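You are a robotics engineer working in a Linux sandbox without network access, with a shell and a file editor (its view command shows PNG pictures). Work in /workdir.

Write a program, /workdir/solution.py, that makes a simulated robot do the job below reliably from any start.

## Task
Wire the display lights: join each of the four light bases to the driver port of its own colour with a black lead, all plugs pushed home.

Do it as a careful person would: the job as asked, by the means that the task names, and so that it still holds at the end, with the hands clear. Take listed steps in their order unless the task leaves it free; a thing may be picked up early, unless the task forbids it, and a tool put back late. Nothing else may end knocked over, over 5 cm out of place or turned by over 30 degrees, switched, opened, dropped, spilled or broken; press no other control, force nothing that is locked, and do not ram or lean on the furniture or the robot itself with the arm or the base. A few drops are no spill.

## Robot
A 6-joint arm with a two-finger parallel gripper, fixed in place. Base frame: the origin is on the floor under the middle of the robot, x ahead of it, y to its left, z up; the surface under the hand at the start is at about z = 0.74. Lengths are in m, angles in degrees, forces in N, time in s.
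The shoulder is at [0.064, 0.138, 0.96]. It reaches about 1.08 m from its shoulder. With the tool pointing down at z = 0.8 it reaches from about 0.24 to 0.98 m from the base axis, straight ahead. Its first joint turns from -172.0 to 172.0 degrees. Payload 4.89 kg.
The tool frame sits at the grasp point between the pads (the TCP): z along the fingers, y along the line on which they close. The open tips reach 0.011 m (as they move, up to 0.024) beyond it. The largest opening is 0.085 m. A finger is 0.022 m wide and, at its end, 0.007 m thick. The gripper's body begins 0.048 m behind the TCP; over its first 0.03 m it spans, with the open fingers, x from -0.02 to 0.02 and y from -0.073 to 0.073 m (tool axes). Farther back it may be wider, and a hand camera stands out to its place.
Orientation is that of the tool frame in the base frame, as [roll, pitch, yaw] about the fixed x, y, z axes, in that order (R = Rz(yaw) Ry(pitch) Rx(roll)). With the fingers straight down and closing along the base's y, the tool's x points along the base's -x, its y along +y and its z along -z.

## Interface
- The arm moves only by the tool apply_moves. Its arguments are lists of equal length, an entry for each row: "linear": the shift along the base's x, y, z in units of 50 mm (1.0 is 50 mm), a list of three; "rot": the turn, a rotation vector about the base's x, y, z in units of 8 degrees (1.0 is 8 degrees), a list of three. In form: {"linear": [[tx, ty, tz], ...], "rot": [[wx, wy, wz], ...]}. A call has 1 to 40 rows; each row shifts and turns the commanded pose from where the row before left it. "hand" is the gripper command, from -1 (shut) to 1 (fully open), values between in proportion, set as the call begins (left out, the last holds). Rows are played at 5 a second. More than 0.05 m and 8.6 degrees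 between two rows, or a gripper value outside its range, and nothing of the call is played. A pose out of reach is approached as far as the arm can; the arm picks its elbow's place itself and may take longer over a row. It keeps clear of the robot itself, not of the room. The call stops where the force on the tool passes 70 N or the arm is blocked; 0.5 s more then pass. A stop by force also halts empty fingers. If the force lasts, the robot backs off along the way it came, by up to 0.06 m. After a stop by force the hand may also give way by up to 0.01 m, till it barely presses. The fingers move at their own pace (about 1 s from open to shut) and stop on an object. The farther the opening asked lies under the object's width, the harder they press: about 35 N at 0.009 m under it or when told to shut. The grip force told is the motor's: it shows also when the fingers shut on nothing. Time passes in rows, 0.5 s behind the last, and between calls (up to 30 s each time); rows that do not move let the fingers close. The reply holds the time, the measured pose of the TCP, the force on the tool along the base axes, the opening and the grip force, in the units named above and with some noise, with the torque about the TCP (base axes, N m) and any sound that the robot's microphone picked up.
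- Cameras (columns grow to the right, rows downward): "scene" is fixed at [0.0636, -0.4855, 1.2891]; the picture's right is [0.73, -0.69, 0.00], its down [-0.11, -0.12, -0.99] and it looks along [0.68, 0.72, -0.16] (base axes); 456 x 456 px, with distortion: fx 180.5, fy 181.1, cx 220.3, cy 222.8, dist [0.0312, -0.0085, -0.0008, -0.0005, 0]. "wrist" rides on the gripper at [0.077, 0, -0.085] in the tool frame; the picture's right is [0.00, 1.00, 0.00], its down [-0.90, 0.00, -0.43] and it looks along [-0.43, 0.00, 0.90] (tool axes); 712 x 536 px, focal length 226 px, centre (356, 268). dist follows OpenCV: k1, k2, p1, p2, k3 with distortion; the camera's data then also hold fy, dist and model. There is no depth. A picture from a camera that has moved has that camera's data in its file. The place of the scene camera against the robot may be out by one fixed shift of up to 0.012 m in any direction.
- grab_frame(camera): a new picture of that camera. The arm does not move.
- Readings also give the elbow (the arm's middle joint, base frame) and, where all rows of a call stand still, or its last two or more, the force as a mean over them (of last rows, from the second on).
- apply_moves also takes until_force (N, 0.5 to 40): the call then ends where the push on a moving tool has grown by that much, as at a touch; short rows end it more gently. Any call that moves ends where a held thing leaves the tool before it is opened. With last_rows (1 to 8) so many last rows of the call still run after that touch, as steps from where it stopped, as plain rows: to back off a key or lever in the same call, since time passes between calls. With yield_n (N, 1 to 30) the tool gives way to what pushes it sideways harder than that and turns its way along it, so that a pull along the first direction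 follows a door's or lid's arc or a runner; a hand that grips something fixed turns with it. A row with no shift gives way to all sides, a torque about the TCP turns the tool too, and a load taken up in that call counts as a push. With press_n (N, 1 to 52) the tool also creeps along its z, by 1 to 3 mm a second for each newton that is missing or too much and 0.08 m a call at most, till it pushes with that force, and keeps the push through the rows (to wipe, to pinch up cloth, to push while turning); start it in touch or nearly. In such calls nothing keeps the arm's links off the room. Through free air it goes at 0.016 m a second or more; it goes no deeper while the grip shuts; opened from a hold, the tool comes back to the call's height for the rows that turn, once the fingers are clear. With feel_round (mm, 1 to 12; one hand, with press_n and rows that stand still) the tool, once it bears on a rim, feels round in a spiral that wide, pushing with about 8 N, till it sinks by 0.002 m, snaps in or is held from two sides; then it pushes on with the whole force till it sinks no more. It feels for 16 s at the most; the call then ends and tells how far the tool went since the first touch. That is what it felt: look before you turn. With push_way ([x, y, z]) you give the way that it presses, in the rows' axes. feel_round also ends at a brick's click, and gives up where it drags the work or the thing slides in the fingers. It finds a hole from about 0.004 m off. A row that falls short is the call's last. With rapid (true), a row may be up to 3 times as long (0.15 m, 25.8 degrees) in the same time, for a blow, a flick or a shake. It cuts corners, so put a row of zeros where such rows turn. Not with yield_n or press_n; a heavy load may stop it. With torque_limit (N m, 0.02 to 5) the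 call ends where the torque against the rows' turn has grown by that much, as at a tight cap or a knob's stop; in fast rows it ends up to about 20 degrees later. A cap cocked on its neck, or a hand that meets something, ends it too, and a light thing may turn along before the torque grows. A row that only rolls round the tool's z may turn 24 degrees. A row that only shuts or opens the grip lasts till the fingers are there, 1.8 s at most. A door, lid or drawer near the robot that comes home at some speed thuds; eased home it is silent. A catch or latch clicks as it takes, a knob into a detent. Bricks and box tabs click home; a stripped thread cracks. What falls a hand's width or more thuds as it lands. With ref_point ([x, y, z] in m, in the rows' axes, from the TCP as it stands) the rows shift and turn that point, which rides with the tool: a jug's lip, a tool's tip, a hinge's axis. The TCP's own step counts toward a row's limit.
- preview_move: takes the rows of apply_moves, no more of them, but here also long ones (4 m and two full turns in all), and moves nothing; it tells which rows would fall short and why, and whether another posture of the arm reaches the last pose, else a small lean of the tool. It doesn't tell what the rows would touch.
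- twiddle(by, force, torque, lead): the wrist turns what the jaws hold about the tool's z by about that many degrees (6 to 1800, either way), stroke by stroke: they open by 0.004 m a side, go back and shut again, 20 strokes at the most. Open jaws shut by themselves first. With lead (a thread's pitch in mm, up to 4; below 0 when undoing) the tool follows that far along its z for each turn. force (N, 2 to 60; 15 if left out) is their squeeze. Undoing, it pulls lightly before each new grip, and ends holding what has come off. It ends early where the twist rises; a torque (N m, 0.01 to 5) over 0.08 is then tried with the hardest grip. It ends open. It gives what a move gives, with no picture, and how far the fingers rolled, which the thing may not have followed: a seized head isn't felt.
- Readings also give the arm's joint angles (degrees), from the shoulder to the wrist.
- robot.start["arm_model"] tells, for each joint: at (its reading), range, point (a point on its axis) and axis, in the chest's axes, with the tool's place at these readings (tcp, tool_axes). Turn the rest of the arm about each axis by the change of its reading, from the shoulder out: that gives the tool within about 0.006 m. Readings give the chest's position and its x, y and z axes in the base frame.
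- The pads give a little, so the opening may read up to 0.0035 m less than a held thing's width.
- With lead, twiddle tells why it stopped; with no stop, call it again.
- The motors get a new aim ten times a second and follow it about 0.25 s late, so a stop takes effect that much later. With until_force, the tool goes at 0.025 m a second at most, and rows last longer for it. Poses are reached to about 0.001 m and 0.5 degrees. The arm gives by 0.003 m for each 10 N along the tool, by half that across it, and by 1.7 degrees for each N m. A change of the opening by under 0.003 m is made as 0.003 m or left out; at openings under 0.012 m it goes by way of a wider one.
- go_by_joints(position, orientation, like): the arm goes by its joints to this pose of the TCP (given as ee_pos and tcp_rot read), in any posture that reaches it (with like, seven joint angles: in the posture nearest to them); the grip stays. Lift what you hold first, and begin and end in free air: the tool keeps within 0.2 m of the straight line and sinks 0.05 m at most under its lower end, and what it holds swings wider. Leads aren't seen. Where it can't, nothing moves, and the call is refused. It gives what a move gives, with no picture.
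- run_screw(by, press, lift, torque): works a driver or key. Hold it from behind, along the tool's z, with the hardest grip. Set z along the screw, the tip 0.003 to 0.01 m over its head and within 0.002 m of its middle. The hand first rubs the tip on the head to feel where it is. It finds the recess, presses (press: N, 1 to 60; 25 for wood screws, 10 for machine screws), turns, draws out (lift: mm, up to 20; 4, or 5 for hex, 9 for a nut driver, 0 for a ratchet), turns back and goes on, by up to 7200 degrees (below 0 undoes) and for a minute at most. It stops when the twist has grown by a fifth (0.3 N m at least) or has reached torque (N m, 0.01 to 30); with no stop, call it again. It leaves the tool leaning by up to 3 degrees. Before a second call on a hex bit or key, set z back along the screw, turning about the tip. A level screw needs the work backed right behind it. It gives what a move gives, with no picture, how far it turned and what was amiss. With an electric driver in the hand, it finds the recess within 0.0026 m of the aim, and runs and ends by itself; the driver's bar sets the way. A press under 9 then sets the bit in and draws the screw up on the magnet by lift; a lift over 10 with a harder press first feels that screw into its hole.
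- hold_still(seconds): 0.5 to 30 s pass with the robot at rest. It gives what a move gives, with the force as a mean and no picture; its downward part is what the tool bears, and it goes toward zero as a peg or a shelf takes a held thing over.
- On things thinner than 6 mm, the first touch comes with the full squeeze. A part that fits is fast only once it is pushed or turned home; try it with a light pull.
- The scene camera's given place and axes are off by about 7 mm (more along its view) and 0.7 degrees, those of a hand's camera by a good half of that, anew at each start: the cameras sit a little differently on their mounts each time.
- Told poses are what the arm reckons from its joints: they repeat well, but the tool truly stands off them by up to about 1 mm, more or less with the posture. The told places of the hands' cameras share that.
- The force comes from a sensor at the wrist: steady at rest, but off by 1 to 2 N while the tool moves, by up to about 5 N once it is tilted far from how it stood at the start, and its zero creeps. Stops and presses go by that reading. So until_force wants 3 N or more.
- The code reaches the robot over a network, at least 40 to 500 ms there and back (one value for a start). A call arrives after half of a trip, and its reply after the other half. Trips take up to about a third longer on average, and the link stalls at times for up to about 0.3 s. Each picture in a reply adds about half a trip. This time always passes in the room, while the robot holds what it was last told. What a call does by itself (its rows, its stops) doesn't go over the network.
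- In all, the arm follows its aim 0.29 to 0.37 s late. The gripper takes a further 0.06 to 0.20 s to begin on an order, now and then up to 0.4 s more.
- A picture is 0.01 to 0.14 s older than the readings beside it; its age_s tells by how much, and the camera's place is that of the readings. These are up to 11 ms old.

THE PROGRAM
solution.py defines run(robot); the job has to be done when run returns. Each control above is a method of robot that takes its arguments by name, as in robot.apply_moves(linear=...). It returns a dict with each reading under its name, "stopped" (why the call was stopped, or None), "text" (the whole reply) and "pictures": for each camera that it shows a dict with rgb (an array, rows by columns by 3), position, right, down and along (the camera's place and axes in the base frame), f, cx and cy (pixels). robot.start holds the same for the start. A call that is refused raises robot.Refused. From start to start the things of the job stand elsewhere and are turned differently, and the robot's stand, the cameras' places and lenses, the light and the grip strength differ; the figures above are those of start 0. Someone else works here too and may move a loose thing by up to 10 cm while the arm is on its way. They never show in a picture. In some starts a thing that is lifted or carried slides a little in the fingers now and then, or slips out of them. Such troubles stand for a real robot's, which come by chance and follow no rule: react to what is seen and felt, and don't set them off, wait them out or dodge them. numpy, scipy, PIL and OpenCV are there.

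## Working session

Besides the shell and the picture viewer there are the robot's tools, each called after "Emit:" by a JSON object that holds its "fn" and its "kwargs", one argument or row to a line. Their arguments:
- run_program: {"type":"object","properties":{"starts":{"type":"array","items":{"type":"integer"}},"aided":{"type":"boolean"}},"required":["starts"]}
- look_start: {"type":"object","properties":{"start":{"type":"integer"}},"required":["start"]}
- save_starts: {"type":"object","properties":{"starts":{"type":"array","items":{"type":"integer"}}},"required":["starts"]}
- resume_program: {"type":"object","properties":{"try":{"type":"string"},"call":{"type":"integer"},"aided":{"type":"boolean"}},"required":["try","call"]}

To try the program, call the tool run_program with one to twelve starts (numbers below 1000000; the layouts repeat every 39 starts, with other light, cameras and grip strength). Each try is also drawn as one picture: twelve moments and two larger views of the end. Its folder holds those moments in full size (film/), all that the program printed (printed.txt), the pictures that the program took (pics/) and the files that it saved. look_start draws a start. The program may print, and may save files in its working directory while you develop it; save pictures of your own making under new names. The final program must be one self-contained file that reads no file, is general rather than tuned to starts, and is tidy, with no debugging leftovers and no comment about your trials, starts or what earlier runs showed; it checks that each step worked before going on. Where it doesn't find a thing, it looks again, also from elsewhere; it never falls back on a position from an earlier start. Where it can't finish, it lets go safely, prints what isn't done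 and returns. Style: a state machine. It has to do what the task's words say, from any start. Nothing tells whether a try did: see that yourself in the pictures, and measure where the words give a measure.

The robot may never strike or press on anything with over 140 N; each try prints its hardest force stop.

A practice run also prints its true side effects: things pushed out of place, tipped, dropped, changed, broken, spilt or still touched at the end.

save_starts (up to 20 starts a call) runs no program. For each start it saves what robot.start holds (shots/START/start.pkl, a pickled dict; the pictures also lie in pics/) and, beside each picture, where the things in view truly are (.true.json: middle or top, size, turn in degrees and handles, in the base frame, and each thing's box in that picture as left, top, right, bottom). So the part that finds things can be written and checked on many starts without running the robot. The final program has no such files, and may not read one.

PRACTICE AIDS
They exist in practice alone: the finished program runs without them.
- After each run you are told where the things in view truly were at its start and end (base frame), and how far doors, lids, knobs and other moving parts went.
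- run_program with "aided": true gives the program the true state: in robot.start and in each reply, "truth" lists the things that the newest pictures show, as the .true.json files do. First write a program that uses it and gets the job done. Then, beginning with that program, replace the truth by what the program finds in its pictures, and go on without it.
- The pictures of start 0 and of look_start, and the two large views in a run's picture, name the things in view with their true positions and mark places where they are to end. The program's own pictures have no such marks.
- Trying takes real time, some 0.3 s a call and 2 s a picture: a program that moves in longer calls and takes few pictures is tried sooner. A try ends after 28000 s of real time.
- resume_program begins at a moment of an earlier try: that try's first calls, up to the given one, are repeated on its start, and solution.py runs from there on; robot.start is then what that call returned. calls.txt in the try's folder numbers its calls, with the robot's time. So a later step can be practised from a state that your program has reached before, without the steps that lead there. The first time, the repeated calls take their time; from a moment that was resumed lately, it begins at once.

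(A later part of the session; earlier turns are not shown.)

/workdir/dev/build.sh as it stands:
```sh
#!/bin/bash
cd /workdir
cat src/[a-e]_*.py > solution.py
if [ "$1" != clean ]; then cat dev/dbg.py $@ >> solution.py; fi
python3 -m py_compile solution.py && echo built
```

```bash
cd /workdir && sed -i '/^MOST_ROUNDS=18/d' dev/dbg.py && rm -rf runs/*/pics && dev/build.sh && tail -3 solution.py && cat > dev/ok.py <<'E'
# check the end truth pasted in printed/film files
import sys,glob,re,os,json
for r in sorted(sum([glob.glob('/workdir/runs/%s*'%a) for a in sys.argv[1:]],[])): print(r,sorted(f for f in os.listdir(r) if not re.match(r'[vs]\d+\.pkl',f)))
E
python3 dev/ok.py 025_start34; python3 -c "print([1014+39*(3*k)+k for k in range(24)])"
```

```text
built
    setattr(Wiring,name,g)
for _s in State:
    if _s.name!='END': _wrap(_s.name.lower())
/workdir/runs/025_start34 ['calls.txt', 'film', 'film.png', 'log.txt', 'printed.txt', 'solution.py']
[1014, 1132, 1250, 1368, 1486, 1604, 1722, 1840, 1958, 2076, 2194, 2312, 2430, 2548, 2666, 2784, 2902, 3020, 3138, 3256, 3374, 3492, 3610, 3728]
```

Emit:
{"fn": "run_program", "kwargs": {
  "starts": [1014,1132,1250,1368,1486,1604,1722,1840,1958,2076,2194,2312]
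}}

```text
start 1014: the program ran to its end; ended at 943 s after 458 calls; force stops 0; side effects: none; picture: runs/026_start1014/film.png
truly, at the start (base frame, m): black lead middle [0.613, 0.347, 0.742]; lead plug middle [0.684, 0.451, 0.746], turned -64.0 degrees; lead plug middle [0.738, 0.339, 0.746], turned -64.0 degrees; black lead middle [0.67, 0.285, 0.746]; lead plug middle [0.799, 0.284, 0.746], turned -123.0 degrees; lead plug middle [0.731, 0.181, 0.746], turned -123.0 degrees; black lead middle [0.674, 0.162, 0.742]; lead plug middle [0.774, 0.238, 0.746], turned -82.0 degrees; lead plug middle [0.79, 0.115, 0.746], turned -82.0 degrees; black lead middle [0.683, -0.047, 0.742]; lead plug middle [0.791, 0.017, 0.746], turned -89.0 degrees; lead plug middle [0.793, -0.107, 0.746], turned -89.0 degrees
truly, at the end (base frame, m): black lead middle [0.76, 0.424, 0.76]; lead plug middle [0.855, 0.54, 0.78], turned -90.0 degrees; lead plug middle [0.856, 0.313, 0.78], turned -90.0 degrees; black lead middle [0.755, 0.318, 0.759]; lead plug middle [0.855, 0.42, 0.78], turned -90.0 degrees; lead plug middle [0.855, 0.229, 0.78], turned -91.0 degrees; black lead middle [0.755, 0.177, 0.76]; lead plug middle [0.855, 0.271, 0.78], turned -90.0 degrees; lead plug middle [0.856, 0.08, 0.78], turned -90.0 degrees; black lead middle [0.759, 0.074, 0.76]; lead plug middle [0.855, 0.187, 0.78], turned -91.0 degrees; lead plug middle [0.854, -0.04, 0.78], turned -91.0 degrees
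All four leads are plugged in.

start 1132: the program ran to its end; ended at 910 s after 472 calls; force stops 0; side effects: none; picture: runs/026_start1132/film.png
truly, at the start (base frame, m): black lead middle [0.548, 0.538, 0.742]; lead plug middle [0.673, 0.551, 0.746], turned -114.0 degrees; lead plug middle [0.623, 0.437, 0.746], turned -114.0 degrees; black lead middle [0.578, 0.262, 0.743]; lead plug middle [0.702, 0.29, 0.746], turned -108.0 degrees; lead plug middle [0.663, 0.171, 0.746], turned -103.0 degrees; black lead middle [0.665, 0.088, 0.742]; lead plug middle [0.777, 0.145, 0.746], turned -93.0 degrees; lead plug middle [0.771, 0.021, 0.746], turned -93.0 degrees; black lead middle [0.659, 0.139, 0.743]; lead plug middle [0.776, 0.182, 0.746], turned -100.0 degrees; lead plug middle [0.756, 0.059, 0.746], turned -102.0 degrees
truly, at the end (base frame, m): black lead middle [0.709, 0.428, 0.759]; lead plug middle [0.806, 0.54, 0.78], turned -90.0 degrees; lead plug middle [0.804, 0.313, 0.779], turned -89.0 degrees; black lead middle [0.704, 0.324, 0.758]; lead plug middle [0.805, 0.42, 0.78], turned -90.0 degrees; lead plug middle [0.805, 0.229, 0.78], turned -90.0 degrees; black lead middle [0.709, 0.075, 0.758]; lead plug middle [0.805, 0.187, 0.779], turned -90.0 degrees; lead plug middle [0.804, -0.04, 0.779], turned -90.0 degrees; black lead middle [0.704, 0.175, 0.759]; lead plug middle [0.805, 0.271, 0.78], turned -90.0 degrees; lead plug middle [0.805, 0.08, 0.78], turned -90.0 degrees
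All four leads are plugged in.

start 1250: the program ran to its end; ended at 737 s after 410 calls; force stops 0; side effects: none; picture: runs/026_start1250/film.png
truly, at the start (base frame, m): black lead middle [0.626, 0.642, 0.742]; lead plug middle [0.752, 0.642, 0.746], turned -120.0 degrees; lead plug middle [0.69, 0.534, 0.746], turned -120.0 degrees; black lead middle [0.595, 0.276, 0.743]; lead plug middle [0.702, 0.341, 0.746], turned -86.0 degrees; lead plug middle [0.706, 0.219, 0.746], turned -87.0 degrees; black lead middle [0.659, 0.31, 0.742]; lead plug middle [0.755, 0.39, 0.746], turned -81.0 degrees; lead plug middle [0.777, 0.268, 0.746], turned -80.0 degrees; black lead middle [0.654, -0.028, 0.742]; lead plug middle [0.726, 0.075, 0.746], turned -65.0 degrees; lead plug middle [0.779, -0.037, 0.746], turned -65.0 degrees
truly, at the end (base frame, m): black lead middle [0.71, 0.477, 0.759]; lead plug middle [0.805, 0.59, 0.78], turned -90.0 degrees; lead plug middle [0.806, 0.363, 0.779], turned -90.0 degrees; black lead middle [0.704, 0.227, 0.758]; lead plug middle [0.805, 0.321, 0.78], turned -90.0 degrees; lead plug middle [0.805, 0.13, 0.779], turned -90.0 degrees; black lead middle [0.705, 0.374, 0.758]; lead plug middle [0.806, 0.47, 0.78], turned -90.0 degrees; lead plug middle [0.806, 0.279, 0.78], turned -90.0 degrees; black lead middle [0.709, 0.123, 0.76]; lead plug middle [0.805, 0.237, 0.779], turned -91.0 degrees; lead plug middle [0.805, 0.01, 0.78], turned -90.0 degrees
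All four leads are plugged in.

start 1368: the program ran to its end; ended at 921 s after 432 calls; force stops 0; side effects: none; picture: runs/026_start1368/film.png
truly, at the start (base frame, m): black lead middle [0.617, 0.412, 0.742]; lead plug middle [0.73, 0.468, 0.746], turned -93.0 degrees; lead plug middle [0.723, 0.344, 0.746], turned -93.0 degrees; black lead middle [0.655, 0.207, 0.743]; lead plug middle [0.73, 0.304, 0.746], turned -67.0 degrees; lead plug middle [0.782, 0.192, 0.746], turned -72.0 degrees; black lead middle [0.708, 0.192, 0.742]; lead plug middle [0.815, 0.258, 0.746], turned -88.0 degrees; lead plug middle [0.82, 0.134, 0.746], turned -88.0 degrees; black lead middle [0.69, 0.035, 0.742]; lead plug middle [0.81, 0.072, 0.746], turned -102.0 degrees; lead plug middle [0.783, -0.049, 0.746], turned -102.0 degrees
truly, at the end (base frame, m): black lead middle [0.76, 0.426, 0.758]; lead plug middle [0.855, 0.54, 0.779], turned -91.0 degrees; lead plug middle [0.855, 0.313, 0.779], turned -91.0 degrees; black lead middle [0.754, 0.323, 0.759]; lead plug middle [0.856, 0.42, 0.78], turned -90.0 degrees; lead plug middle [0.854, 0.229, 0.779], turned -90.0 degrees; black lead middle [0.754, 0.176, 0.758]; lead plug middle [0.855, 0.271, 0.78], turned -90.0 degrees; lead plug middle [0.856, 0.08, 0.78], turned -90.0 degrees; black lead middle [0.76, 0.077, 0.76]; lead plug middle [0.855, 0.187, 0.78], turned -90.0 degrees; lead plug middle [0.854, -0.04, 0.78], turned -91.0 degrees
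All four leads are plugged in.

start 1486: the program ran to its end; ended at 782 s after 429 calls; force stops 0; side effects: none; picture: runs/026_start1486/film.png
truly, at the start (base frame, m): black lead middle [0.674, 0.461, 0.742]; lead plug middle [0.8, 0.455, 0.746], turned -122.0 degrees; lead plug middle [0.734, 0.35, 0.746], turned -122.0 degrees; black lead middle [0.738, 0.147, 0.742]; lead plug middle [0.843, 0.216, 0.746], turned -86.0 degrees; lead plug middle [0.851, 0.092, 0.746], turned -86.0 degrees; black lead middle [0.662, 0.112, 0.744]; lead plug middle [0.763, 0.187, 0.746], turned -80.0 degrees; lead plug middle [0.778, 0.066, 0.746], turned -82.0 degrees; black lead middle [0.694, -0.078, 0.742]; lead plug middle [0.77, 0.022, 0.746], turned -67.0 degrees; lead plug middle [0.818, -0.093, 0.746], turned -67.0 degrees
truly, at the end (base frame, m): black lead middle [0.81, 0.327, 0.76]; lead plug middle [0.905, 0.44, 0.78], turned -90.0 degrees; lead plug middle [0.906, 0.213, 0.78], turned -91.0 degrees; black lead middle [0.804, 0.224, 0.758]; lead plug middle [0.905, 0.32, 0.779], turned -90.0 degrees; lead plug middle [0.905, 0.129, 0.78], turned -90.0 degrees; black lead middle [0.804, 0.077, 0.759]; lead plug middle [0.905, 0.171, 0.78], turned -90.0 degrees; lead plug middle [0.905, -0.02, 0.779], turned -90.0 degrees; black lead middle [0.81, -0.024, 0.759]; lead plug middle [0.906, 0.087, 0.78], turned -90.0 degrees; lead plug middle [0.905, -0.14, 0.78], turned -91.0 degrees
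All four leads are plugged in.

start 1604: the program ran to its end; ended at 988 s after 521 calls; force stops 0; side effects: none; picture: runs/026_start1604/film.png
truly, at the start (base frame, m): black lead middle [0.605, 0.504, 0.742]; lead plug middle [0.689, 0.597, 0.746], turned -72.0 degrees; lead plug middle [0.728, 0.479, 0.746], turned -72.0 degrees; black lead middle [0.59, 0.356, 0.742]; lead plug middle [0.707, 0.404, 0.746], turned -97.0 degrees; lead plug middle [0.69, 0.28, 0.746], turned -97.0 degrees; black lead middle [0.543, 0.236, 0.743]; lead plug middle [0.62, 0.335, 0.746], turned -70.0 degrees; lead plug middle [0.667, 0.218, 0.746], turned -67.0 degrees; black lead middle [0.588, 0.052, 0.742]; lead plug middle [0.676, 0.142, 0.746], turned -74.0 degrees; lead plug middle [0.71, 0.023, 0.746], turned -74.0 degrees
truly, at the end (base frame, m): black lead middle [0.659, 0.426, 0.759]; lead plug middle [0.755, 0.54, 0.78], turned -90.0 degrees; lead plug middle [0.755, 0.313, 0.78], turned -90.0 degrees; black lead middle [0.654, 0.325, 0.758]; lead plug middle [0.755, 0.42, 0.78], turned -90.0 degrees; lead plug middle [0.755, 0.229, 0.78], turned -90.0 degrees; black lead middle [0.654, 0.175, 0.759]; lead plug middle [0.755, 0.271, 0.78], turned -90.0 degrees; lead plug middle [0.755, 0.08, 0.78], turned -91.0 degrees; black lead middle [0.659, 0.074, 0.758]; lead plug middle [0.755, 0.187, 0.78], turned -90.0 degrees; lead plug middle [0.754, -0.04, 0.779], turned -90.0 degrees
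All four leads are plugged in.

start 1722: the program ran to its end; ended at 737 s after 398 calls; force stops 0; side effects: none; picture: runs/026_start1722/film.png
truly, at the start (base frame, m): black lead middle [0.586, 0.271, 0.742]; lead plug middle [0.663, 0.37, 0.746], turned -68.0 degrees; lead plug middle [0.71, 0.256, 0.746], turned -68.0 degrees; black lead middle [0.651, 0.132, 0.742]; lead plug middle [0.746, 0.215, 0.746], turned -78.0 degrees; lead plug middle [0.769, 0.094, 0.746], turned -79.0 degrees; black lead middle [0.631, 0.08, 0.743]; lead plug middle [0.736, 0.152, 0.746], turned -83.0 degrees; lead plug middle [0.744, 0.028, 0.746], turned -85.0 degrees; black lead middle [0.569, -0.043, 0.743]; lead plug middle [0.659, 0.044, 0.746], turned -78.0 degrees; lead plug middle [0.69, -0.077, 0.746], turned -76.0 degrees
truly, at the end (base frame, m): black lead middle [0.71, 0.328, 0.758]; lead plug middle [0.806, 0.44, 0.78], turned -90.0 degrees; lead plug middle [0.805, 0.213, 0.78], turned -91.0 degrees; black lead middle [0.704, 0.224, 0.759]; lead plug middle [0.805, 0.32, 0.78], turned -90.0 degrees; lead plug middle [0.805, 0.129, 0.779], turned -91.0 degrees; black lead middle [0.703, 0.077, 0.759]; lead plug middle [0.805, 0.171, 0.78], turned -90.0 degrees; lead plug middle [0.805, -0.02, 0.78], turned -91.0 degrees; black lead middle [0.709, -0.027, 0.759]; lead plug middle [0.805, 0.087, 0.78], turned -90.0 degrees; lead plug middle [0.805, -0.14, 0.78], turned -91.0 degrees
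All four leads are plugged in.

start 1840: the program ran to its end; ended at 1027 s after 483 calls; force stops 0; side effects: none; picture: runs/026_start1840/film.png
truly, at the start (base frame, m): black lead middle [0.568, 0.337, 0.742]; lead plug middle [0.67, 0.409, 0.746], turned -84.0 degrees; lead plug middle [0.682, 0.286, 0.746], turned -84.0 degrees; black lead middle [0.646, 0.196, 0.742]; lead plug middle [0.769, 0.223, 0.746], turned -107.0 degrees; lead plug middle [0.733, 0.105, 0.746], turned -107.0 degrees; black lead middle [0.641, 0.093, 0.743]; lead plug middle [0.751, 0.042, 0.746], turned -81.0 degrees; black lead middle [0.533, -0.069, 0.742]; lead plug middle [0.615, 0.026, 0.746], turned -70.0 degrees; lead plug middle [0.657, -0.09, 0.746], turned -70.0 degrees
truly, at the end (base frame, m): black lead middle [0.709, 0.376, 0.758]; lead plug middle [0.805, 0.49, 0.78], turned -90.0 degrees; lead plug middle [0.805, 0.263, 0.78], turned -90.0 degrees; black lead middle [0.704, 0.273, 0.759]; lead plug middle [0.805, 0.369, 0.78], turned -89.0 degrees; lead plug middle [0.805, 0.179, 0.78], turned -90.0 degrees; black lead middle [0.715, 0.129, 0.76]; lead plug middle [0.806, 0.221, 0.78], turned -90.0 degrees; lead plug middle [0.805, 0.03, 0.78], turned -91.0 degrees; black lead middle [0.709, 0.022, 0.758]; lead plug middle [0.805, 0.137, 0.78], turned -90.0 degrees; lead plug middle [0.804, -0.09, 0.779], turned -90.0 degrees
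All four leads are plugged in.

start 1958: the program ran to its end; ended at 784 s after 432 calls; force stops 0; side effects: none; picture: runs/026_start1958/film.png
truly, at the start (base frame, m): black lead middle [0.569, 0.49, 0.742]; lead plug middle [0.679, 0.55, 0.746], turned -91.0 degrees; lead plug middle [0.677, 0.426, 0.746], turned -91.0 degrees; black lead middle [0.531, 0.236, 0.742]; lead plug middle [0.654, 0.224, 0.746], turned -124.0 degrees; lead plug middle [0.584, 0.121, 0.746], turned -124.0 degrees; black lead middle [0.58, 0.263, 0.743]; lead plug middle [0.704, 0.28, 0.746], turned -111.0 degrees; lead plug middle [0.659, 0.165, 0.746], turned -111.0 degrees; black lead middle [0.615, -0.041, 0.742]; lead plug middle [0.72, 0.028, 0.746], turned -86.0 degrees; lead plug middle [0.728, -0.096, 0.746], turned -86.0 degrees
truly, at the end (base frame, m): black lead middle [0.659, 0.377, 0.759]; lead plug middle [0.755, 0.49, 0.78], turned -90.0 degrees; lead plug middle [0.754, 0.263, 0.78], turned -90.0 degrees; black lead middle [0.655, 0.127, 0.76]; lead plug middle [0.756, 0.221, 0.78], turned -90.0 degrees; lead plug middle [0.755, 0.03, 0.781], turned -90.0 degrees; black lead middle [0.654, 0.274, 0.758]; lead plug middle [0.756, 0.37, 0.779], turned -91.0 degrees; lead plug middle [0.755, 0.179, 0.78], turned -91.0 degrees; black lead middle [0.66, 0.023, 0.758]; lead plug middle [0.755, 0.137, 0.779], turned -90.0 degrees; lead plug middle [0.756, -0.09, 0.78], turned -90.0 degrees
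All four leads are plugged in.

start 2076: the program ran to its end; ended at 950 s after 512 calls; force stops 0; side effects: none; picture: runs/026_start2076/film.png
truly, at the start (base frame, m): black lead middle [0.583, 0.509, 0.743]; lead plug middle [0.709, 0.542, 0.746], turned -103.0 degrees; lead plug middle [0.667, 0.417, 0.746], turned -107.0 degrees; black lead middle [0.648, 0.422, 0.743]; lead plug middle [0.774, 0.424, 0.746], turned -120.0 degrees; lead plug middle [0.712, 0.314, 0.746], turned -117.0 degrees; black lead middle [0.676, 0.284, 0.742]; lead plug middle [0.775, 0.362, 0.746], turned -82.0 degrees; lead plug middle [0.793, 0.239, 0.746], turned -81.0 degrees; black lead middle [0.597, 0.167, 0.742]; lead plug middle [0.666, 0.062, 0.746], turned -117.0 degrees
truly, at the end (base frame, m): black lead middle [0.759, 0.479, 0.759]; lead plug middle [0.855, 0.59, 0.78], turned -90.0 degrees; lead plug middle [0.855, 0.363, 0.779], turned -90.0 degrees; black lead middle [0.755, 0.376, 0.758]; lead plug middle [0.855, 0.47, 0.779], turned -90.0 degrees; lead plug middle [0.856, 0.279, 0.78], turned -91.0 degrees; black lead middle [0.754, 0.227, 0.758]; lead plug middle [0.855, 0.321, 0.78], turned -90.0 degrees; lead plug middle [0.855, 0.13, 0.78], turned -91.0 degrees; black lead middle [0.76, 0.123, 0.76]; lead plug middle [0.856, 0.237, 0.78], turned -90.0 degrees; lead plug middle [0.855, 0.01, 0.78], turned -90.0 degrees
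All four leads are plugged in.

start 2194: the program ran to its end; ended at 822 s after 430 calls; force stops 0; side effects: none; picture: runs/026_start2194/film.png
truly, at the start (base frame, m): black lead middle [0.625, 0.458, 0.742]; lead plug middle [0.721, 0.54, 0.746], turned -79.0 degrees; lead plug middle [0.744, 0.418, 0.746], turned -79.0 degrees; black lead middle [0.603, 0.175, 0.743]; lead plug middle [0.694, 0.251, 0.746], turned -74.0 degrees; lead plug middle [0.728, 0.132, 0.746], turned -74.0 degrees; black lead middle [0.646, 0.119, 0.742]; lead plug middle [0.745, 0.197, 0.746], turned -81.0 degrees; lead plug middle [0.763, 0.075, 0.746], turned -81.0 degrees; black lead middle [0.587, 0.006, 0.743]; lead plug middle [0.653, 0.112, 0.746], turned -61.0 degrees; lead plug middle [0.713, 0.005, 0.746], turned -61.0 degrees
truly, at the end (base frame, m): black lead middle [0.709, 0.377, 0.76]; lead plug middle [0.805, 0.49, 0.78], turned -90.0 degrees; lead plug middle [0.805, 0.263, 0.779], turned -90.0 degrees; black lead middle [0.705, 0.285, 0.759]; lead plug middle [0.805, 0.37, 0.779], turned -90.0 degrees; lead plug middle [0.805, 0.179, 0.78], turned -90.0 degrees; black lead middle [0.704, 0.125, 0.758]; lead plug middle [0.805, 0.221, 0.78], turned -90.0 degrees; lead plug middle [0.804, 0.03, 0.78], turned -90.0 degrees; black lead middle [0.709, 0.025, 0.76]; lead plug middle [0.806, 0.137, 0.78], turned -90.0 degrees; lead plug middle [0.805, -0.09, 0.78], turned -90.0 degrees
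All four leads are plugged in.

start 2312: the program ran to its end; ended at 885 s after 452 calls; force stops 0; side effects: none; picture: runs/026_start2312/film.png
truly, at the start (base frame, m): black lead middle [0.709, 0.491, 0.742]; lead plug middle [0.815, 0.559, 0.746], turned -87.0 degrees; lead plug middle [0.821, 0.435, 0.746], turned -87.0 degrees; black lead middle [0.675, 0.318, 0.742]; lead plug middle [0.8, 0.33, 0.746], turned -114.0 degrees; lead plug middle [0.749, 0.216, 0.746], turned -114.0 degrees; black lead middle [0.687, 0.092, 0.743]; lead plug middle [0.782, 0.174, 0.746], turned -78.0 degrees; lead plug middle [0.807, 0.053, 0.746], turned -80.0 degrees; black lead middle [0.696, 0.073, 0.742]; lead plug middle [0.806, 0.131, 0.746], turned -94.0 degrees; lead plug middle [0.803, 0.007, 0.746], turned -91.0 degrees
truly, at the end (base frame, m): black lead middle [0.759, 0.377, 0.759]; lead plug middle [0.855, 0.49, 0.779], turned -90.0 degrees; lead plug middle [0.855, 0.263, 0.78], turned -90.0 degrees; black lead middle [0.754, 0.273, 0.758]; lead plug middle [0.854, 0.37, 0.78], turned -90.0 degrees; lead plug middle [0.855, 0.179, 0.78], turned -90.0 degrees; black lead middle [0.754, 0.125, 0.761]; lead plug middle [0.855, 0.221, 0.781], turned -90.0 degrees; lead plug middle [0.855, 0.03, 0.78], turned -90.0 degrees; black lead middle [0.76, 0.024, 0.759]; lead plug middle [0.856, 0.137, 0.779], turned -90.0 degrees; lead plug middle [0.855, -0.09, 0.78], turned -90.0 degrees
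All four leads are plugged in.
```

```bash
cd /workdir && python3 dev/rep.py 026; rm -rf runs/*/pics
```

```text
026_start1014 FCsipcnR sipcnR siTOWsiTOWsipcnR sipcnR sipcnR sipcnR sipcnR sipcnR send 
   off -1.0 grip 26.4 11/2.0 13/1.7 23/-2.7 20/-2.6 14/0.2 9/0.9 21/-2.8 13/0.5 leads 44444444444 stops [] []
026_start1132 FCsipcnR sipcnR siTOWsipcnR siTOWsipcnR sipcnR sipcnR sipcnR sipcnR send 
   off 0.2 grip 27.3 21/-2.7 13/-0.1 14/0.5 21/0.6 10/0.2 19/1.1 21/-1.3 20/0.5 leads 44444444444 stops [] []
026_start1250 FCsipcnR sipcnR sipcnR sipcnR sipcnR sipcnR sipcnR sipcnR send 
   off 0.4 grip 32.2 15/-0.2 14/-0.2 14/0.3 13/1.4 21/-1.2 12/0.9 21/-0.4 20/-0.4 leads 444444444 stops [] []
026_start1368 FCsipcnR sipcnR sipcnR sipcnR sipcnR sipcnR sipcnR siTOWsipcnR send 
   off -1.4 grip 33.1 17/0.4 15/0.2 16/0.5 22/-1.0 20/0.3 11/-0.8 13/2.1 11/0.7 leads 4444444444 stops [] []
026_start1486 FCsipcnR sipcnR sipcnR sipcnR sipcnR sipcnR siTOWsipcnR sipcnR send 
   off 1.0 grip 31.1 14/0.8 21/-0.1 14/0.5 11/0.6 21/-0.6 12/0.0 19/0.5 8/0.2 leads 4444444444 stops [] []
026_start1604 FCsipcnFEELnFEELnFEELnFEELnFEELnFEELnFEELnFEELnR sipcnR sipcnR sipcnR sipcnR siTOWsipcnR sipcnR sipcnR send 
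   off -0.7 grip 36.2 13/9.1 19/9.1 14/9.2 14/9.0 14/7.8 14/9.1 15/9.0 14/9.0 10/0.7 21/0.8 11/0.1 13/1.4 13/1.0 16/0.9 11/-0.0 14/0.8 leads 4444444444 stops [] []
026_start1722 FCsipcnR sipcnR sipcnR sipcnR sipcnR sipcnR sipcnR sipcnR send 
   off -0.1 grip 38.8 18/-0.1 10/0.5 21/0.6 14/0.4 21/1.0 22/0.6 12/-0.1 18/1.0 leads 444444444 stops [] []
026_start1840 FCsipcnR sipcnR sipcnSHOVER sipcnR sipcnR siTOWsiTOWsipcnR sipcnR sipcnR send 
   off 0.5 grip 33.5 12/0.5 11/1.2 24/-2.8 23/4.5 22/-2.5 13/1.0 14/0.6 11/1.8 16/1.2 leads 44444444444 stops [] []
026_start1958 FCsipcnR sipcnR sipcnR sipcnSHOVER sipcnR sipcnSHOVER sipcnR sipcnR send 
   off -1.6 grip 34.0 14/0.4 12/0.1 17/0.6 26/-2.6 17/6.9 11/0.9 22/-2.2 18/4.9 17/0.9 10/1.0 leads 444444444 stops [] []
026_start2076 FCsipcnR sipcnR sipcnR sipcnR sipcnR siTOWsiTOWsiTOWsipcnR sipcnR siTOWsipcnR send 
   off 0.8 grip 27.7 16/-1.6 20/-0.3 23/-2.1 17/0.6 22/-4.2 10/0.2 11/0.4 17/-0.6 leads 4444444444444 stops [] []
026_start2194 FCsipcnR sipcnR sipcnR sipcnR siTOWsipcnR sipcnR sipcnR sipcnR send 
   off 0.5 grip 38.9 14/0.8 17/1.5 12/0.7 21/0.5 14/0.1 12/0.8 14/1.2 12/1.4 leads 4444444444 stops [] []
026_start2312 FCsipcnR sipcnR sipcnR sipcnR sipcnR sTOWsipcnR sipcnR siTOWsipcnR send 
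   off 1.2 grip 33.6 12/0.1 11/1.3 22/1.7 15/0.4 13/-0.0 10/0.5 20/0.6 18/1.1 leads 44444444444 stops [] []
```

Emit:
{"fn": "run_program", "kwargs": {
  "starts": [2430,2548,2666,2784,2902,3020,3138,3256,3374,3492,3610,3728]
}}

```text
start 2430: the program ran to its end; ended at 847 s after 413 calls; force stops 0; side effects: none; picture: runs/027_start2430/film.png
truly, at the start (base frame, m): black lead middle [0.651, 0.315, 0.743]; lead plug middle [0.745, 0.392, 0.746], turned -83.0 degrees; lead plug middle [0.772, 0.275, 0.746], turned -80.0 degrees; black lead middle [0.705, 0.305, 0.742]; lead plug middle [0.823, 0.347, 0.746], turned -99.0 degrees; lead plug middle [0.801, 0.224, 0.746], turned -97.0 degrees; black lead middle [0.699, 0.141, 0.743]; lead plug middle [0.814, 0.191, 0.746], turned -96.0 degrees; lead plug middle [0.8, 0.067, 0.746], turned -96.0 degrees; black lead middle [0.601, 0.12, 0.742]; lead plug middle [0.725, 0.138, 0.746], turned -111.0 degrees; lead plug middle [0.68, 0.023, 0.746], turned -111.0 degrees
truly, at the end (base frame, m): black lead middle [0.759, 0.375, 0.76]; lead plug middle [0.854, 0.49, 0.781], turned -90.0 degrees; lead plug middle [0.855, 0.263, 0.78], turned -91.0 degrees; black lead middle [0.754, 0.276, 0.758]; lead plug middle [0.855, 0.37, 0.78], turned -90.0 degrees; lead plug middle [0.854, 0.179, 0.78], turned -90.0 degrees; black lead middle [0.759, 0.023, 0.759]; lead plug middle [0.854, 0.137, 0.78], turned -90.0 degrees; lead plug middle [0.855, -0.09, 0.78], turned -90.0 degrees; black lead middle [0.753, 0.124, 0.76]; lead plug middle [0.854, 0.221, 0.78], turned -90.0 degrees; lead plug middle [0.855, 0.03, 0.78], turned -90.0 degrees
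All four leads are plugged in.

start 2548: the program ran to its end; ended at 920 s after 441 calls; force stops 0; side effects: none; picture: runs/027_start2548/film.png
truly, at the start (base frame, m): black lead middle [0.587, 0.488, 0.743]; lead plug middle [0.703, 0.535, 0.746], turned -98.0 degrees; lead plug middle [0.687, 0.413, 0.746], turned -98.0 degrees; black lead middle [0.604, 0.421, 0.742]; lead plug middle [0.726, 0.451, 0.746], turned -106.0 degrees; lead plug middle [0.692, 0.332, 0.746], turned -106.0 degrees; black lead middle [0.643, 0.258, 0.744]; lead plug middle [0.724, 0.37, 0.746], turned -78.0 degrees; lead plug middle [0.749, 0.249, 0.746], turned -78.0 degrees; black lead middle [0.517, 0.158, 0.743]; lead plug middle [0.62, 0.23, 0.746], turned -85.0 degrees; lead plug middle [0.631, 0.106, 0.746], turned -85.0 degrees
truly, at the end (base frame, m): black lead middle [0.709, 0.476, 0.759]; lead plug middle [0.805, 0.59, 0.78], turned -90.0 degrees; lead plug middle [0.805, 0.363, 0.78], turned -91.0 degrees; black lead middle [0.704, 0.377, 0.76]; lead plug middle [0.805, 0.47, 0.78], turned -90.0 degrees; lead plug middle [0.805, 0.279, 0.78], turned -91.0 degrees; black lead middle [0.708, 0.205, 0.759]; lead plug middle [0.805, 0.321, 0.78], turned -90.0 degrees; lead plug middle [0.805, 0.13, 0.78], turned -90.0 degrees; black lead middle [0.709, 0.125, 0.76]; lead plug middle [0.805, 0.237, 0.779], turned -89.0 degrees; lead plug middle [0.805, 0.01, 0.779], turned -90.0 degrees
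All four leads are plugged in.

start 2666: the program ran to its end; ended at 874 s after 436 calls; force stops 0; side effects: none; picture: runs/027_start2666/film.png
truly, at the start (base frame, m): black lead middle [0.611, 0.381, 0.742]; lead plug middle [0.693, 0.466, 0.746], turned -67.0 degrees; lead plug middle [0.74, 0.352, 0.746], turned -67.0 degrees; black lead middle [0.558, 0.275, 0.742]; lead plug middle [0.674, 0.315, 0.746], turned -98.0 degrees; lead plug middle [0.657, 0.192, 0.746], turned -103.0 degrees; black lead middle [0.556, 0.152, 0.743]; lead plug middle [0.638, 0.268, 0.746], turned -59.0 degrees; lead plug middle [0.673, 0.116, 0.746], turned -69.0 degrees; black lead middle [0.517, -0.002, 0.742]; lead plug middle [0.63, 0.052, 0.746], turned -94.0 degrees; lead plug middle [0.621, -0.072, 0.746], turned -94.0 degrees
truly, at the end (base frame, m): black lead middle [0.66, 0.434, 0.76]; lead plug middle [0.755, 0.54, 0.781], turned -90.0 degrees; lead plug middle [0.755, 0.313, 0.78], turned -91.0 degrees; black lead middle [0.654, 0.324, 0.758]; lead plug middle [0.755, 0.42, 0.779], turned -91.0 degrees; lead plug middle [0.755, 0.229, 0.78], turned -90.0 degrees; black lead middle [0.654, 0.177, 0.758]; lead plug middle [0.755, 0.271, 0.779], turned -89.0 degrees; lead plug middle [0.755, 0.08, 0.78], turned -90.0 degrees; black lead middle [0.659, 0.074, 0.759]; lead plug middle [0.756, 0.187, 0.78], turned -90.0 degrees; lead plug middle [0.754, -0.04, 0.779], turned -90.0 degrees
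All four leads are plugged in.

start 2784: the program ran to its end; ended at 734 s after 410 calls; force stops 0; side effects: none; picture: runs/027_start2784/film.png
truly, at the start (base frame, m): black lead middle [0.608, 0.377, 0.742]; lead plug middle [0.703, 0.459, 0.746], turned -79.0 degrees; lead plug middle [0.727, 0.337, 0.746], turned -79.0 degrees; black lead middle [0.537, 0.171, 0.743]; lead plug middle [0.662, 0.178, 0.746], turned -116.0 degrees; lead plug middle [0.607, 0.067, 0.746], turned -117.0 degrees; black lead middle [0.559, 0.031, 0.742]; lead plug middle [0.652, 0.115, 0.746], turned -78.0 degrees; lead plug middle [0.678, -0.007, 0.746], turned -78.0 degrees; black lead middle [0.533, -0.066, 0.744]; lead plug middle [0.659, -0.061, 0.746], turned -116.0 degrees; lead plug middle [0.603, -0.171, 0.746], turned -118.0 degrees
truly, at the end (base frame, m): black lead middle [0.659, 0.327, 0.758]; lead plug middle [0.755, 0.44, 0.78], turned -90.0 degrees; lead plug middle [0.755, 0.213, 0.78], turned -90.0 degrees; black lead middle [0.654, 0.224, 0.758]; lead plug middle [0.755, 0.32, 0.779], turned -90.0 degrees; lead plug middle [0.754, 0.129, 0.78], turned -90.0 degrees; black lead middle [0.654, 0.075, 0.759]; lead plug middle [0.755, 0.171, 0.779], turned -90.0 degrees; lead plug middle [0.755, -0.02, 0.78], turned -90.0 degrees; black lead middle [0.659, -0.026, 0.76]; lead plug middle [0.755, 0.087, 0.779], turned -91.0 degrees; lead plug middle [0.755, -0.14, 0.78], turned -90.0 degrees
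All four leads are plugged in.

start 2902: the program ran to its end; ended at 855 s after 426 calls; force stops 0; side effects: none; picture: runs/027_start2902/film.png
truly, at the start (base frame, m): black lead middle [0.538, 0.362, 0.743]; lead plug middle [0.636, 0.441, 0.746], turned -81.0 degrees; lead plug middle [0.656, 0.319, 0.746], turned -82.0 degrees; black lead middle [0.634, 0.339, 0.742]; lead plug middle [0.734, 0.263, 0.746], turned -98.0 degrees; black lead middle [0.582, 0.121, 0.742]; lead plug middle [0.68, 0.2, 0.746], turned -81.0 degrees; lead plug middle [0.699, 0.077, 0.746], turned -81.0 degrees; black lead middle [0.601, -0.071, 0.742]; lead plug middle [0.702, -0.145, 0.746], turned -96.0 degrees
truly, at the end (base frame, m): black lead middle [0.703, 0.276, 0.759]; lead plug middle [0.805, 0.37, 0.78], turned -90.0 degrees; lead plug middle [0.804, 0.179, 0.779], turned -90.0 degrees; black lead middle [0.709, 0.376, 0.759]; lead plug middle [0.805, 0.49, 0.78], turned -90.0 degrees; lead plug middle [0.805, 0.263, 0.78], turned -90.0 degrees; black lead middle [0.704, 0.126, 0.757]; lead plug middle [0.805, 0.221, 0.78], turned -90.0 degrees; lead plug middle [0.805, 0.03, 0.78], turned -91.0 degrees; black lead middle [0.709, 0.023, 0.76]; lead plug middle [0.806, 0.137, 0.78], turned -90.0 degrees; lead plug middle [0.804, -0.09, 0.779], turned -90.0 degrees
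All four leads are plugged in.

start 3020: the program ran to its end; ended at 854 s after 406 calls; force stops 0; side effects: none; picture: runs/027_start3020/film.png
truly, at the start (base frame, m): black lead middle [0.582, 0.304, 0.743]; lead plug middle [0.66, 0.401, 0.746], turned -67.0 degrees; lead plug middle [0.707, 0.289, 0.746], turned -73.0 degrees; black lead middle [0.642, 0.299, 0.742]; lead plug middle [0.744, 0.37, 0.746], turned -85.0 degrees; lead plug middle [0.756, 0.246, 0.746], turned -84.0 degrees; black lead middle [0.648, 0.121, 0.742]; lead plug middle [0.746, 0.199, 0.746], turned -81.0 degrees; black lead middle [0.637, -0.099, 0.742]; lead plug middle [0.725, -0.01, 0.746], turned -74.0 degrees; lead plug middle [0.759, -0.129, 0.746], turned -74.0 degrees
truly, at the end (base frame, m): black lead middle [0.709, 0.376, 0.76]; lead plug middle [0.806, 0.49, 0.78], turned -90.0 degrees; lead plug middle [0.804, 0.263, 0.78], turned -91.0 degrees; black lead middle [0.704, 0.276, 0.759]; lead plug middle [0.805, 0.37, 0.78], turned -90.0 degrees; lead plug middle [0.805, 0.179, 0.78], turned -90.0 degrees; black lead middle [0.704, 0.126, 0.757]; lead plug middle [0.805, 0.221, 0.78], turned -89.0 degrees; lead plug middle [0.806, 0.03, 0.779], turned -90.0 degrees; black lead middle [0.709, 0.024, 0.759]; lead plug middle [0.805, 0.137, 0.78], turned -90.0 degrees; lead plug middle [0.805, -0.09, 0.78], turned -90.0 degrees
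All four leads are plugged in.

start 3138: the program ran to its end; ended at 909 s after 423 calls; force stops 0; side effects: none; picture: runs/027_start3138/film.png
truly, at the start (base frame, m): black lead middle [0.588, 0.427, 0.742]; lead plug middle [0.685, 0.507, 0.746], turned -80.0 degrees; lead plug middle [0.707, 0.385, 0.746], turned -80.0 degrees; black lead middle [0.636, 0.263, 0.742]; lead plug middle [0.74, 0.334, 0.746], turned -85.0 degrees; lead plug middle [0.751, 0.21, 0.746], turned -85.0 degrees; black lead middle [0.595, 0.121, 0.742]; lead plug middle [0.711, 0.17, 0.746], turned -97.0 degrees; lead plug middle [0.696, 0.047, 0.746], turned -97.0 degrees; black lead middle [0.651, -0.031, 0.742]; lead plug middle [0.764, 0.023, 0.746], turned -94.0 degrees; lead plug middle [0.756, -0.1, 0.746], turned -94.0 degrees
truly, at the end (base frame, m): black lead middle [0.709, 0.376, 0.76]; lead plug middle [0.805, 0.49, 0.78], turned -89.0 degrees; lead plug middle [0.805, 0.263, 0.78], turned -90.0 degrees; black lead middle [0.704, 0.278, 0.758]; lead plug middle [0.805, 0.37, 0.779], turned -90.0 degrees; lead plug middle [0.805, 0.179, 0.78], turned -91.0 degrees; black lead middle [0.704, 0.123, 0.758]; lead plug middle [0.805, 0.221, 0.779], turned -90.0 degrees; lead plug middle [0.805, 0.03, 0.78], turned -90.0 degrees; black lead middle [0.709, 0.024, 0.759]; lead plug middle [0.805, 0.137, 0.78], turned -90.0 degrees; lead plug middle [0.805, -0.09, 0.779], turned -91.0 degrees
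All four leads are plugged in.

start 3256: the program ran to its end; ended at 977 s after 457 calls; force stops 0; side effects: none; picture: runs/027_start3256/film.png
truly, at the start (base frame, m): black lead middle [0.611, 0.528, 0.742]; lead plug middle [0.735, 0.546, 0.746], turned -111.0 degrees; lead plug middle [0.69, 0.431, 0.746], turned -111.0 degrees; black lead middle [0.606, 0.241, 0.742]; lead plug middle [0.675, 0.346, 0.746], turned -63.0 degrees; lead plug middle [0.731, 0.235, 0.746], turned -63.0 degrees; black lead middle [0.582, 0.137, 0.744]; lead plug middle [0.692, 0.195, 0.746], turned -92.0 degrees; lead plug middle [0.69, 0.071, 0.746], turned -92.0 degrees; black lead middle [0.554, 0.019, 0.742]; lead plug middle [0.633, 0.118, 0.746], turned -69.0 degrees; lead plug middle [0.678, 0.002, 0.746], turned -68.0 degrees
truly, at the end (base frame, m): black lead middle [0.709, 0.377, 0.76]; lead plug middle [0.805, 0.49, 0.78], turned -90.0 degrees; lead plug middle [0.805, 0.263, 0.78], turned -90.0 degrees; black lead middle [0.704, 0.275, 0.758]; lead plug middle [0.805, 0.37, 0.78], turned -90.0 degrees; lead plug middle [0.805, 0.179, 0.78], turned -90.0 degrees; black lead middle [0.704, 0.125, 0.759]; lead plug middle [0.805, 0.221, 0.78], turned -90.0 degrees; lead plug middle [0.805, 0.03, 0.78], turned -90.0 degrees; black lead middle [0.709, 0.025, 0.759]; lead plug middle [0.804, 0.137, 0.78], turned -90.0 degrees; lead plug middle [0.805, -0.09, 0.779], turned -90.0 degrees
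All four leads are plugged in.

start 3374: the program ran to its end; ended at 867 s after 449 calls; force stops 0; side effects: none; picture: runs/027_start3374/film.png
truly, at the start (base frame, m): black lead middle [0.666, 0.352, 0.742]; lead plug middle [0.746, 0.449, 0.746], turned -69.0 degrees; lead plug middle [0.79, 0.333, 0.746], turned -69.0 degrees; black lead middle [0.677, 0.164, 0.742]; lead plug middle [0.762, 0.072, 0.746], turned -108.0 degrees; black lead middle [0.621, 0.108, 0.743]; lead plug middle [0.716, 0.025, 0.746], turned -102.0 degrees; black lead middle [0.661, -0.079, 0.742]; lead plug middle [0.787, -0.077, 0.746], turned -118.0 degrees; lead plug middle [0.728, -0.186, 0.746], turned -118.0 degrees
truly, at the end (base frame, m): black lead middle [0.76, 0.327, 0.759]; lead plug middle [0.856, 0.44, 0.78], turned -90.0 degrees; lead plug middle [0.855, 0.213, 0.78], turned -90.0 degrees; black lead middle [0.754, 0.222, 0.758]; lead plug middle [0.856, 0.32, 0.78], turned -90.0 degrees; lead plug middle [0.855, 0.129, 0.78], turned -90.0 degrees; black lead middle [0.753, 0.076, 0.758]; lead plug middle [0.855, 0.171, 0.78], turned -90.0 degrees; lead plug middle [0.854, -0.02, 0.78], turned -91.0 degrees; black lead middle [0.759, -0.027, 0.76]; lead plug middle [0.855, 0.087, 0.78], turned -90.0 degrees; lead plug middle [0.855, -0.14, 0.78], turned -90.0 degrees
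All four leads are plugged in.

start 3492: the program ran to its end; ended at 910 s after 408 calls; force stops 0; side effects: none; picture: runs/027_start3492/film.png
truly, at the start (base frame, m): black lead middle [0.627, 0.39, 0.742]; lead plug middle [0.711, 0.483, 0.746], turned -72.0 degrees; lead plug middle [0.75, 0.365, 0.746], turned -72.0 degrees; black lead middle [0.717, 0.293, 0.745]; lead plug middle [0.818, 0.369, 0.746], turned -85.0 degrees; lead plug middle [0.829, 0.246, 0.746], turned -85.0 degrees; black lead middle [0.629, 0.147, 0.742]; lead plug middle [0.738, 0.209, 0.746], turned -90.0 degrees; lead plug middle [0.739, 0.085, 0.746], turned -90.0 degrees; black lead middle [0.614, -0.13, 0.742]; lead plug middle [0.705, -0.044, 0.746], turned -76.0 degrees; lead plug middle [0.735, -0.164, 0.746], turned -76.0 degrees
truly, at the end (base frame, m): black lead middle [0.759, 0.327, 0.761]; lead plug middle [0.856, 0.44, 0.78], turned -90.0 degrees; lead plug middle [0.855, 0.213, 0.78], turned -91.0 degrees; black lead middle [0.755, 0.22, 0.761]; lead plug middle [0.856, 0.32, 0.78], turned -90.0 degrees; lead plug middle [0.854, 0.129, 0.78], turned -90.0 degrees; black lead middle [0.754, 0.078, 0.757]; lead plug middle [0.855, 0.171, 0.78], turned -90.0 degrees; lead plug middle [0.854, -0.02, 0.779], turned -90.0 degrees; black lead middle [0.759, -0.027, 0.759]; lead plug middle [0.854, 0.087, 0.78], turned -90.0 degrees; lead plug middle [0.855, -0.14, 0.78], turned -90.0 degrees
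All four leads are plugged in.

start 3610: the program ran to its end; ended at 925 s after 469 calls; force stops 0; side effects: none; picture: runs/027_start3610/film.png
truly, at the start (base frame, m): black lead middle [0.457, 0.415, 0.742]; lead plug middle [0.557, 0.491, 0.746], turned -82.0 degrees; lead plug middle [0.574, 0.368, 0.746], turned -82.0 degrees; black lead middle [0.532, 0.22, 0.743]; lead plug middle [0.638, 0.286, 0.746], turned -88.0 degrees; lead plug middle [0.643, 0.162, 0.746], turned -89.0 degrees; black lead middle [0.544, 0.141, 0.745]; lead plug middle [0.642, 0.22, 0.746], turned -79.0 degrees; lead plug middle [0.661, 0.098, 0.746], turned -81.0 degrees; black lead middle [0.61, 0.107, 0.742]; lead plug middle [0.715, 0.177, 0.746], turned -86.0 degrees; lead plug middle [0.724, 0.053, 0.746], turned -86.0 degrees
truly, at the end (base frame, m): black lead middle [0.659, 0.428, 0.758]; lead plug middle [0.755, 0.54, 0.78], turned -90.0 degrees; lead plug middle [0.755, 0.313, 0.779], turned -90.0 degrees; black lead middle [0.654, 0.323, 0.758]; lead plug middle [0.755, 0.42, 0.78], turned -90.0 degrees; lead plug middle [0.754, 0.229, 0.78], turned -90.0 degrees; black lead middle [0.654, 0.176, 0.76]; lead plug middle [0.755, 0.271, 0.78], turned -90.0 degrees; lead plug middle [0.755, 0.08, 0.78], turned -90.0 degrees; black lead middle [0.66, 0.074, 0.758]; lead plug middle [0.755, 0.187, 0.779], turned -90.0 degrees; lead plug middle [0.756, -0.04, 0.78], turned -90.0 degrees
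All four leads are plugged in.

start 3728: the program ran to its end; ended at 733 s after 414 calls; force stops 0; side effects: none; picture: runs/027_start3728/film.png
truly, at the start (base frame, m): black lead middle [0.565, 0.432, 0.743]; lead plug middle [0.688, 0.457, 0.746], turned -108.0 degrees; lead plug middle [0.649, 0.339, 0.746], turned -109.0 degrees; black lead middle [0.602, 0.375, 0.742]; lead plug middle [0.72, 0.418, 0.746], turned -100.0 degrees; lead plug middle [0.699, 0.295, 0.746], turned -100.0 degrees; black lead middle [0.585, 0.193, 0.742]; lead plug middle [0.703, 0.238, 0.746], turned -99.0 degrees; lead plug middle [0.683, 0.115, 0.746], turned -99.0 degrees; black lead middle [0.567, -0.087, 0.742]; lead plug middle [0.644, 0.012, 0.746], turned -67.0 degrees; lead plug middle [0.692, -0.102, 0.746], turned -67.0 degrees
truly, at the end (base frame, m): black lead middle [0.659, 0.426, 0.76]; lead plug middle [0.756, 0.54, 0.78], turned -91.0 degrees; lead plug middle [0.755, 0.313, 0.78], turned -91.0 degrees; black lead middle [0.653, 0.327, 0.759]; lead plug middle [0.754, 0.42, 0.78], turned -90.0 degrees; lead plug middle [0.754, 0.229, 0.779], turned -90.0 degrees; black lead middle [0.654, 0.175, 0.757]; lead plug middle [0.755, 0.271, 0.779], turned -90.0 degrees; lead plug middle [0.755, 0.08, 0.78], turned -90.0 degrees; black lead middle [0.659, 0.073, 0.76]; lead plug middle [0.755, 0.187, 0.78], turned -90.0 degrees; lead plug middle [0.755, -0.04, 0.78], turned -90.0 degrees
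All four leads are plugged in.
```

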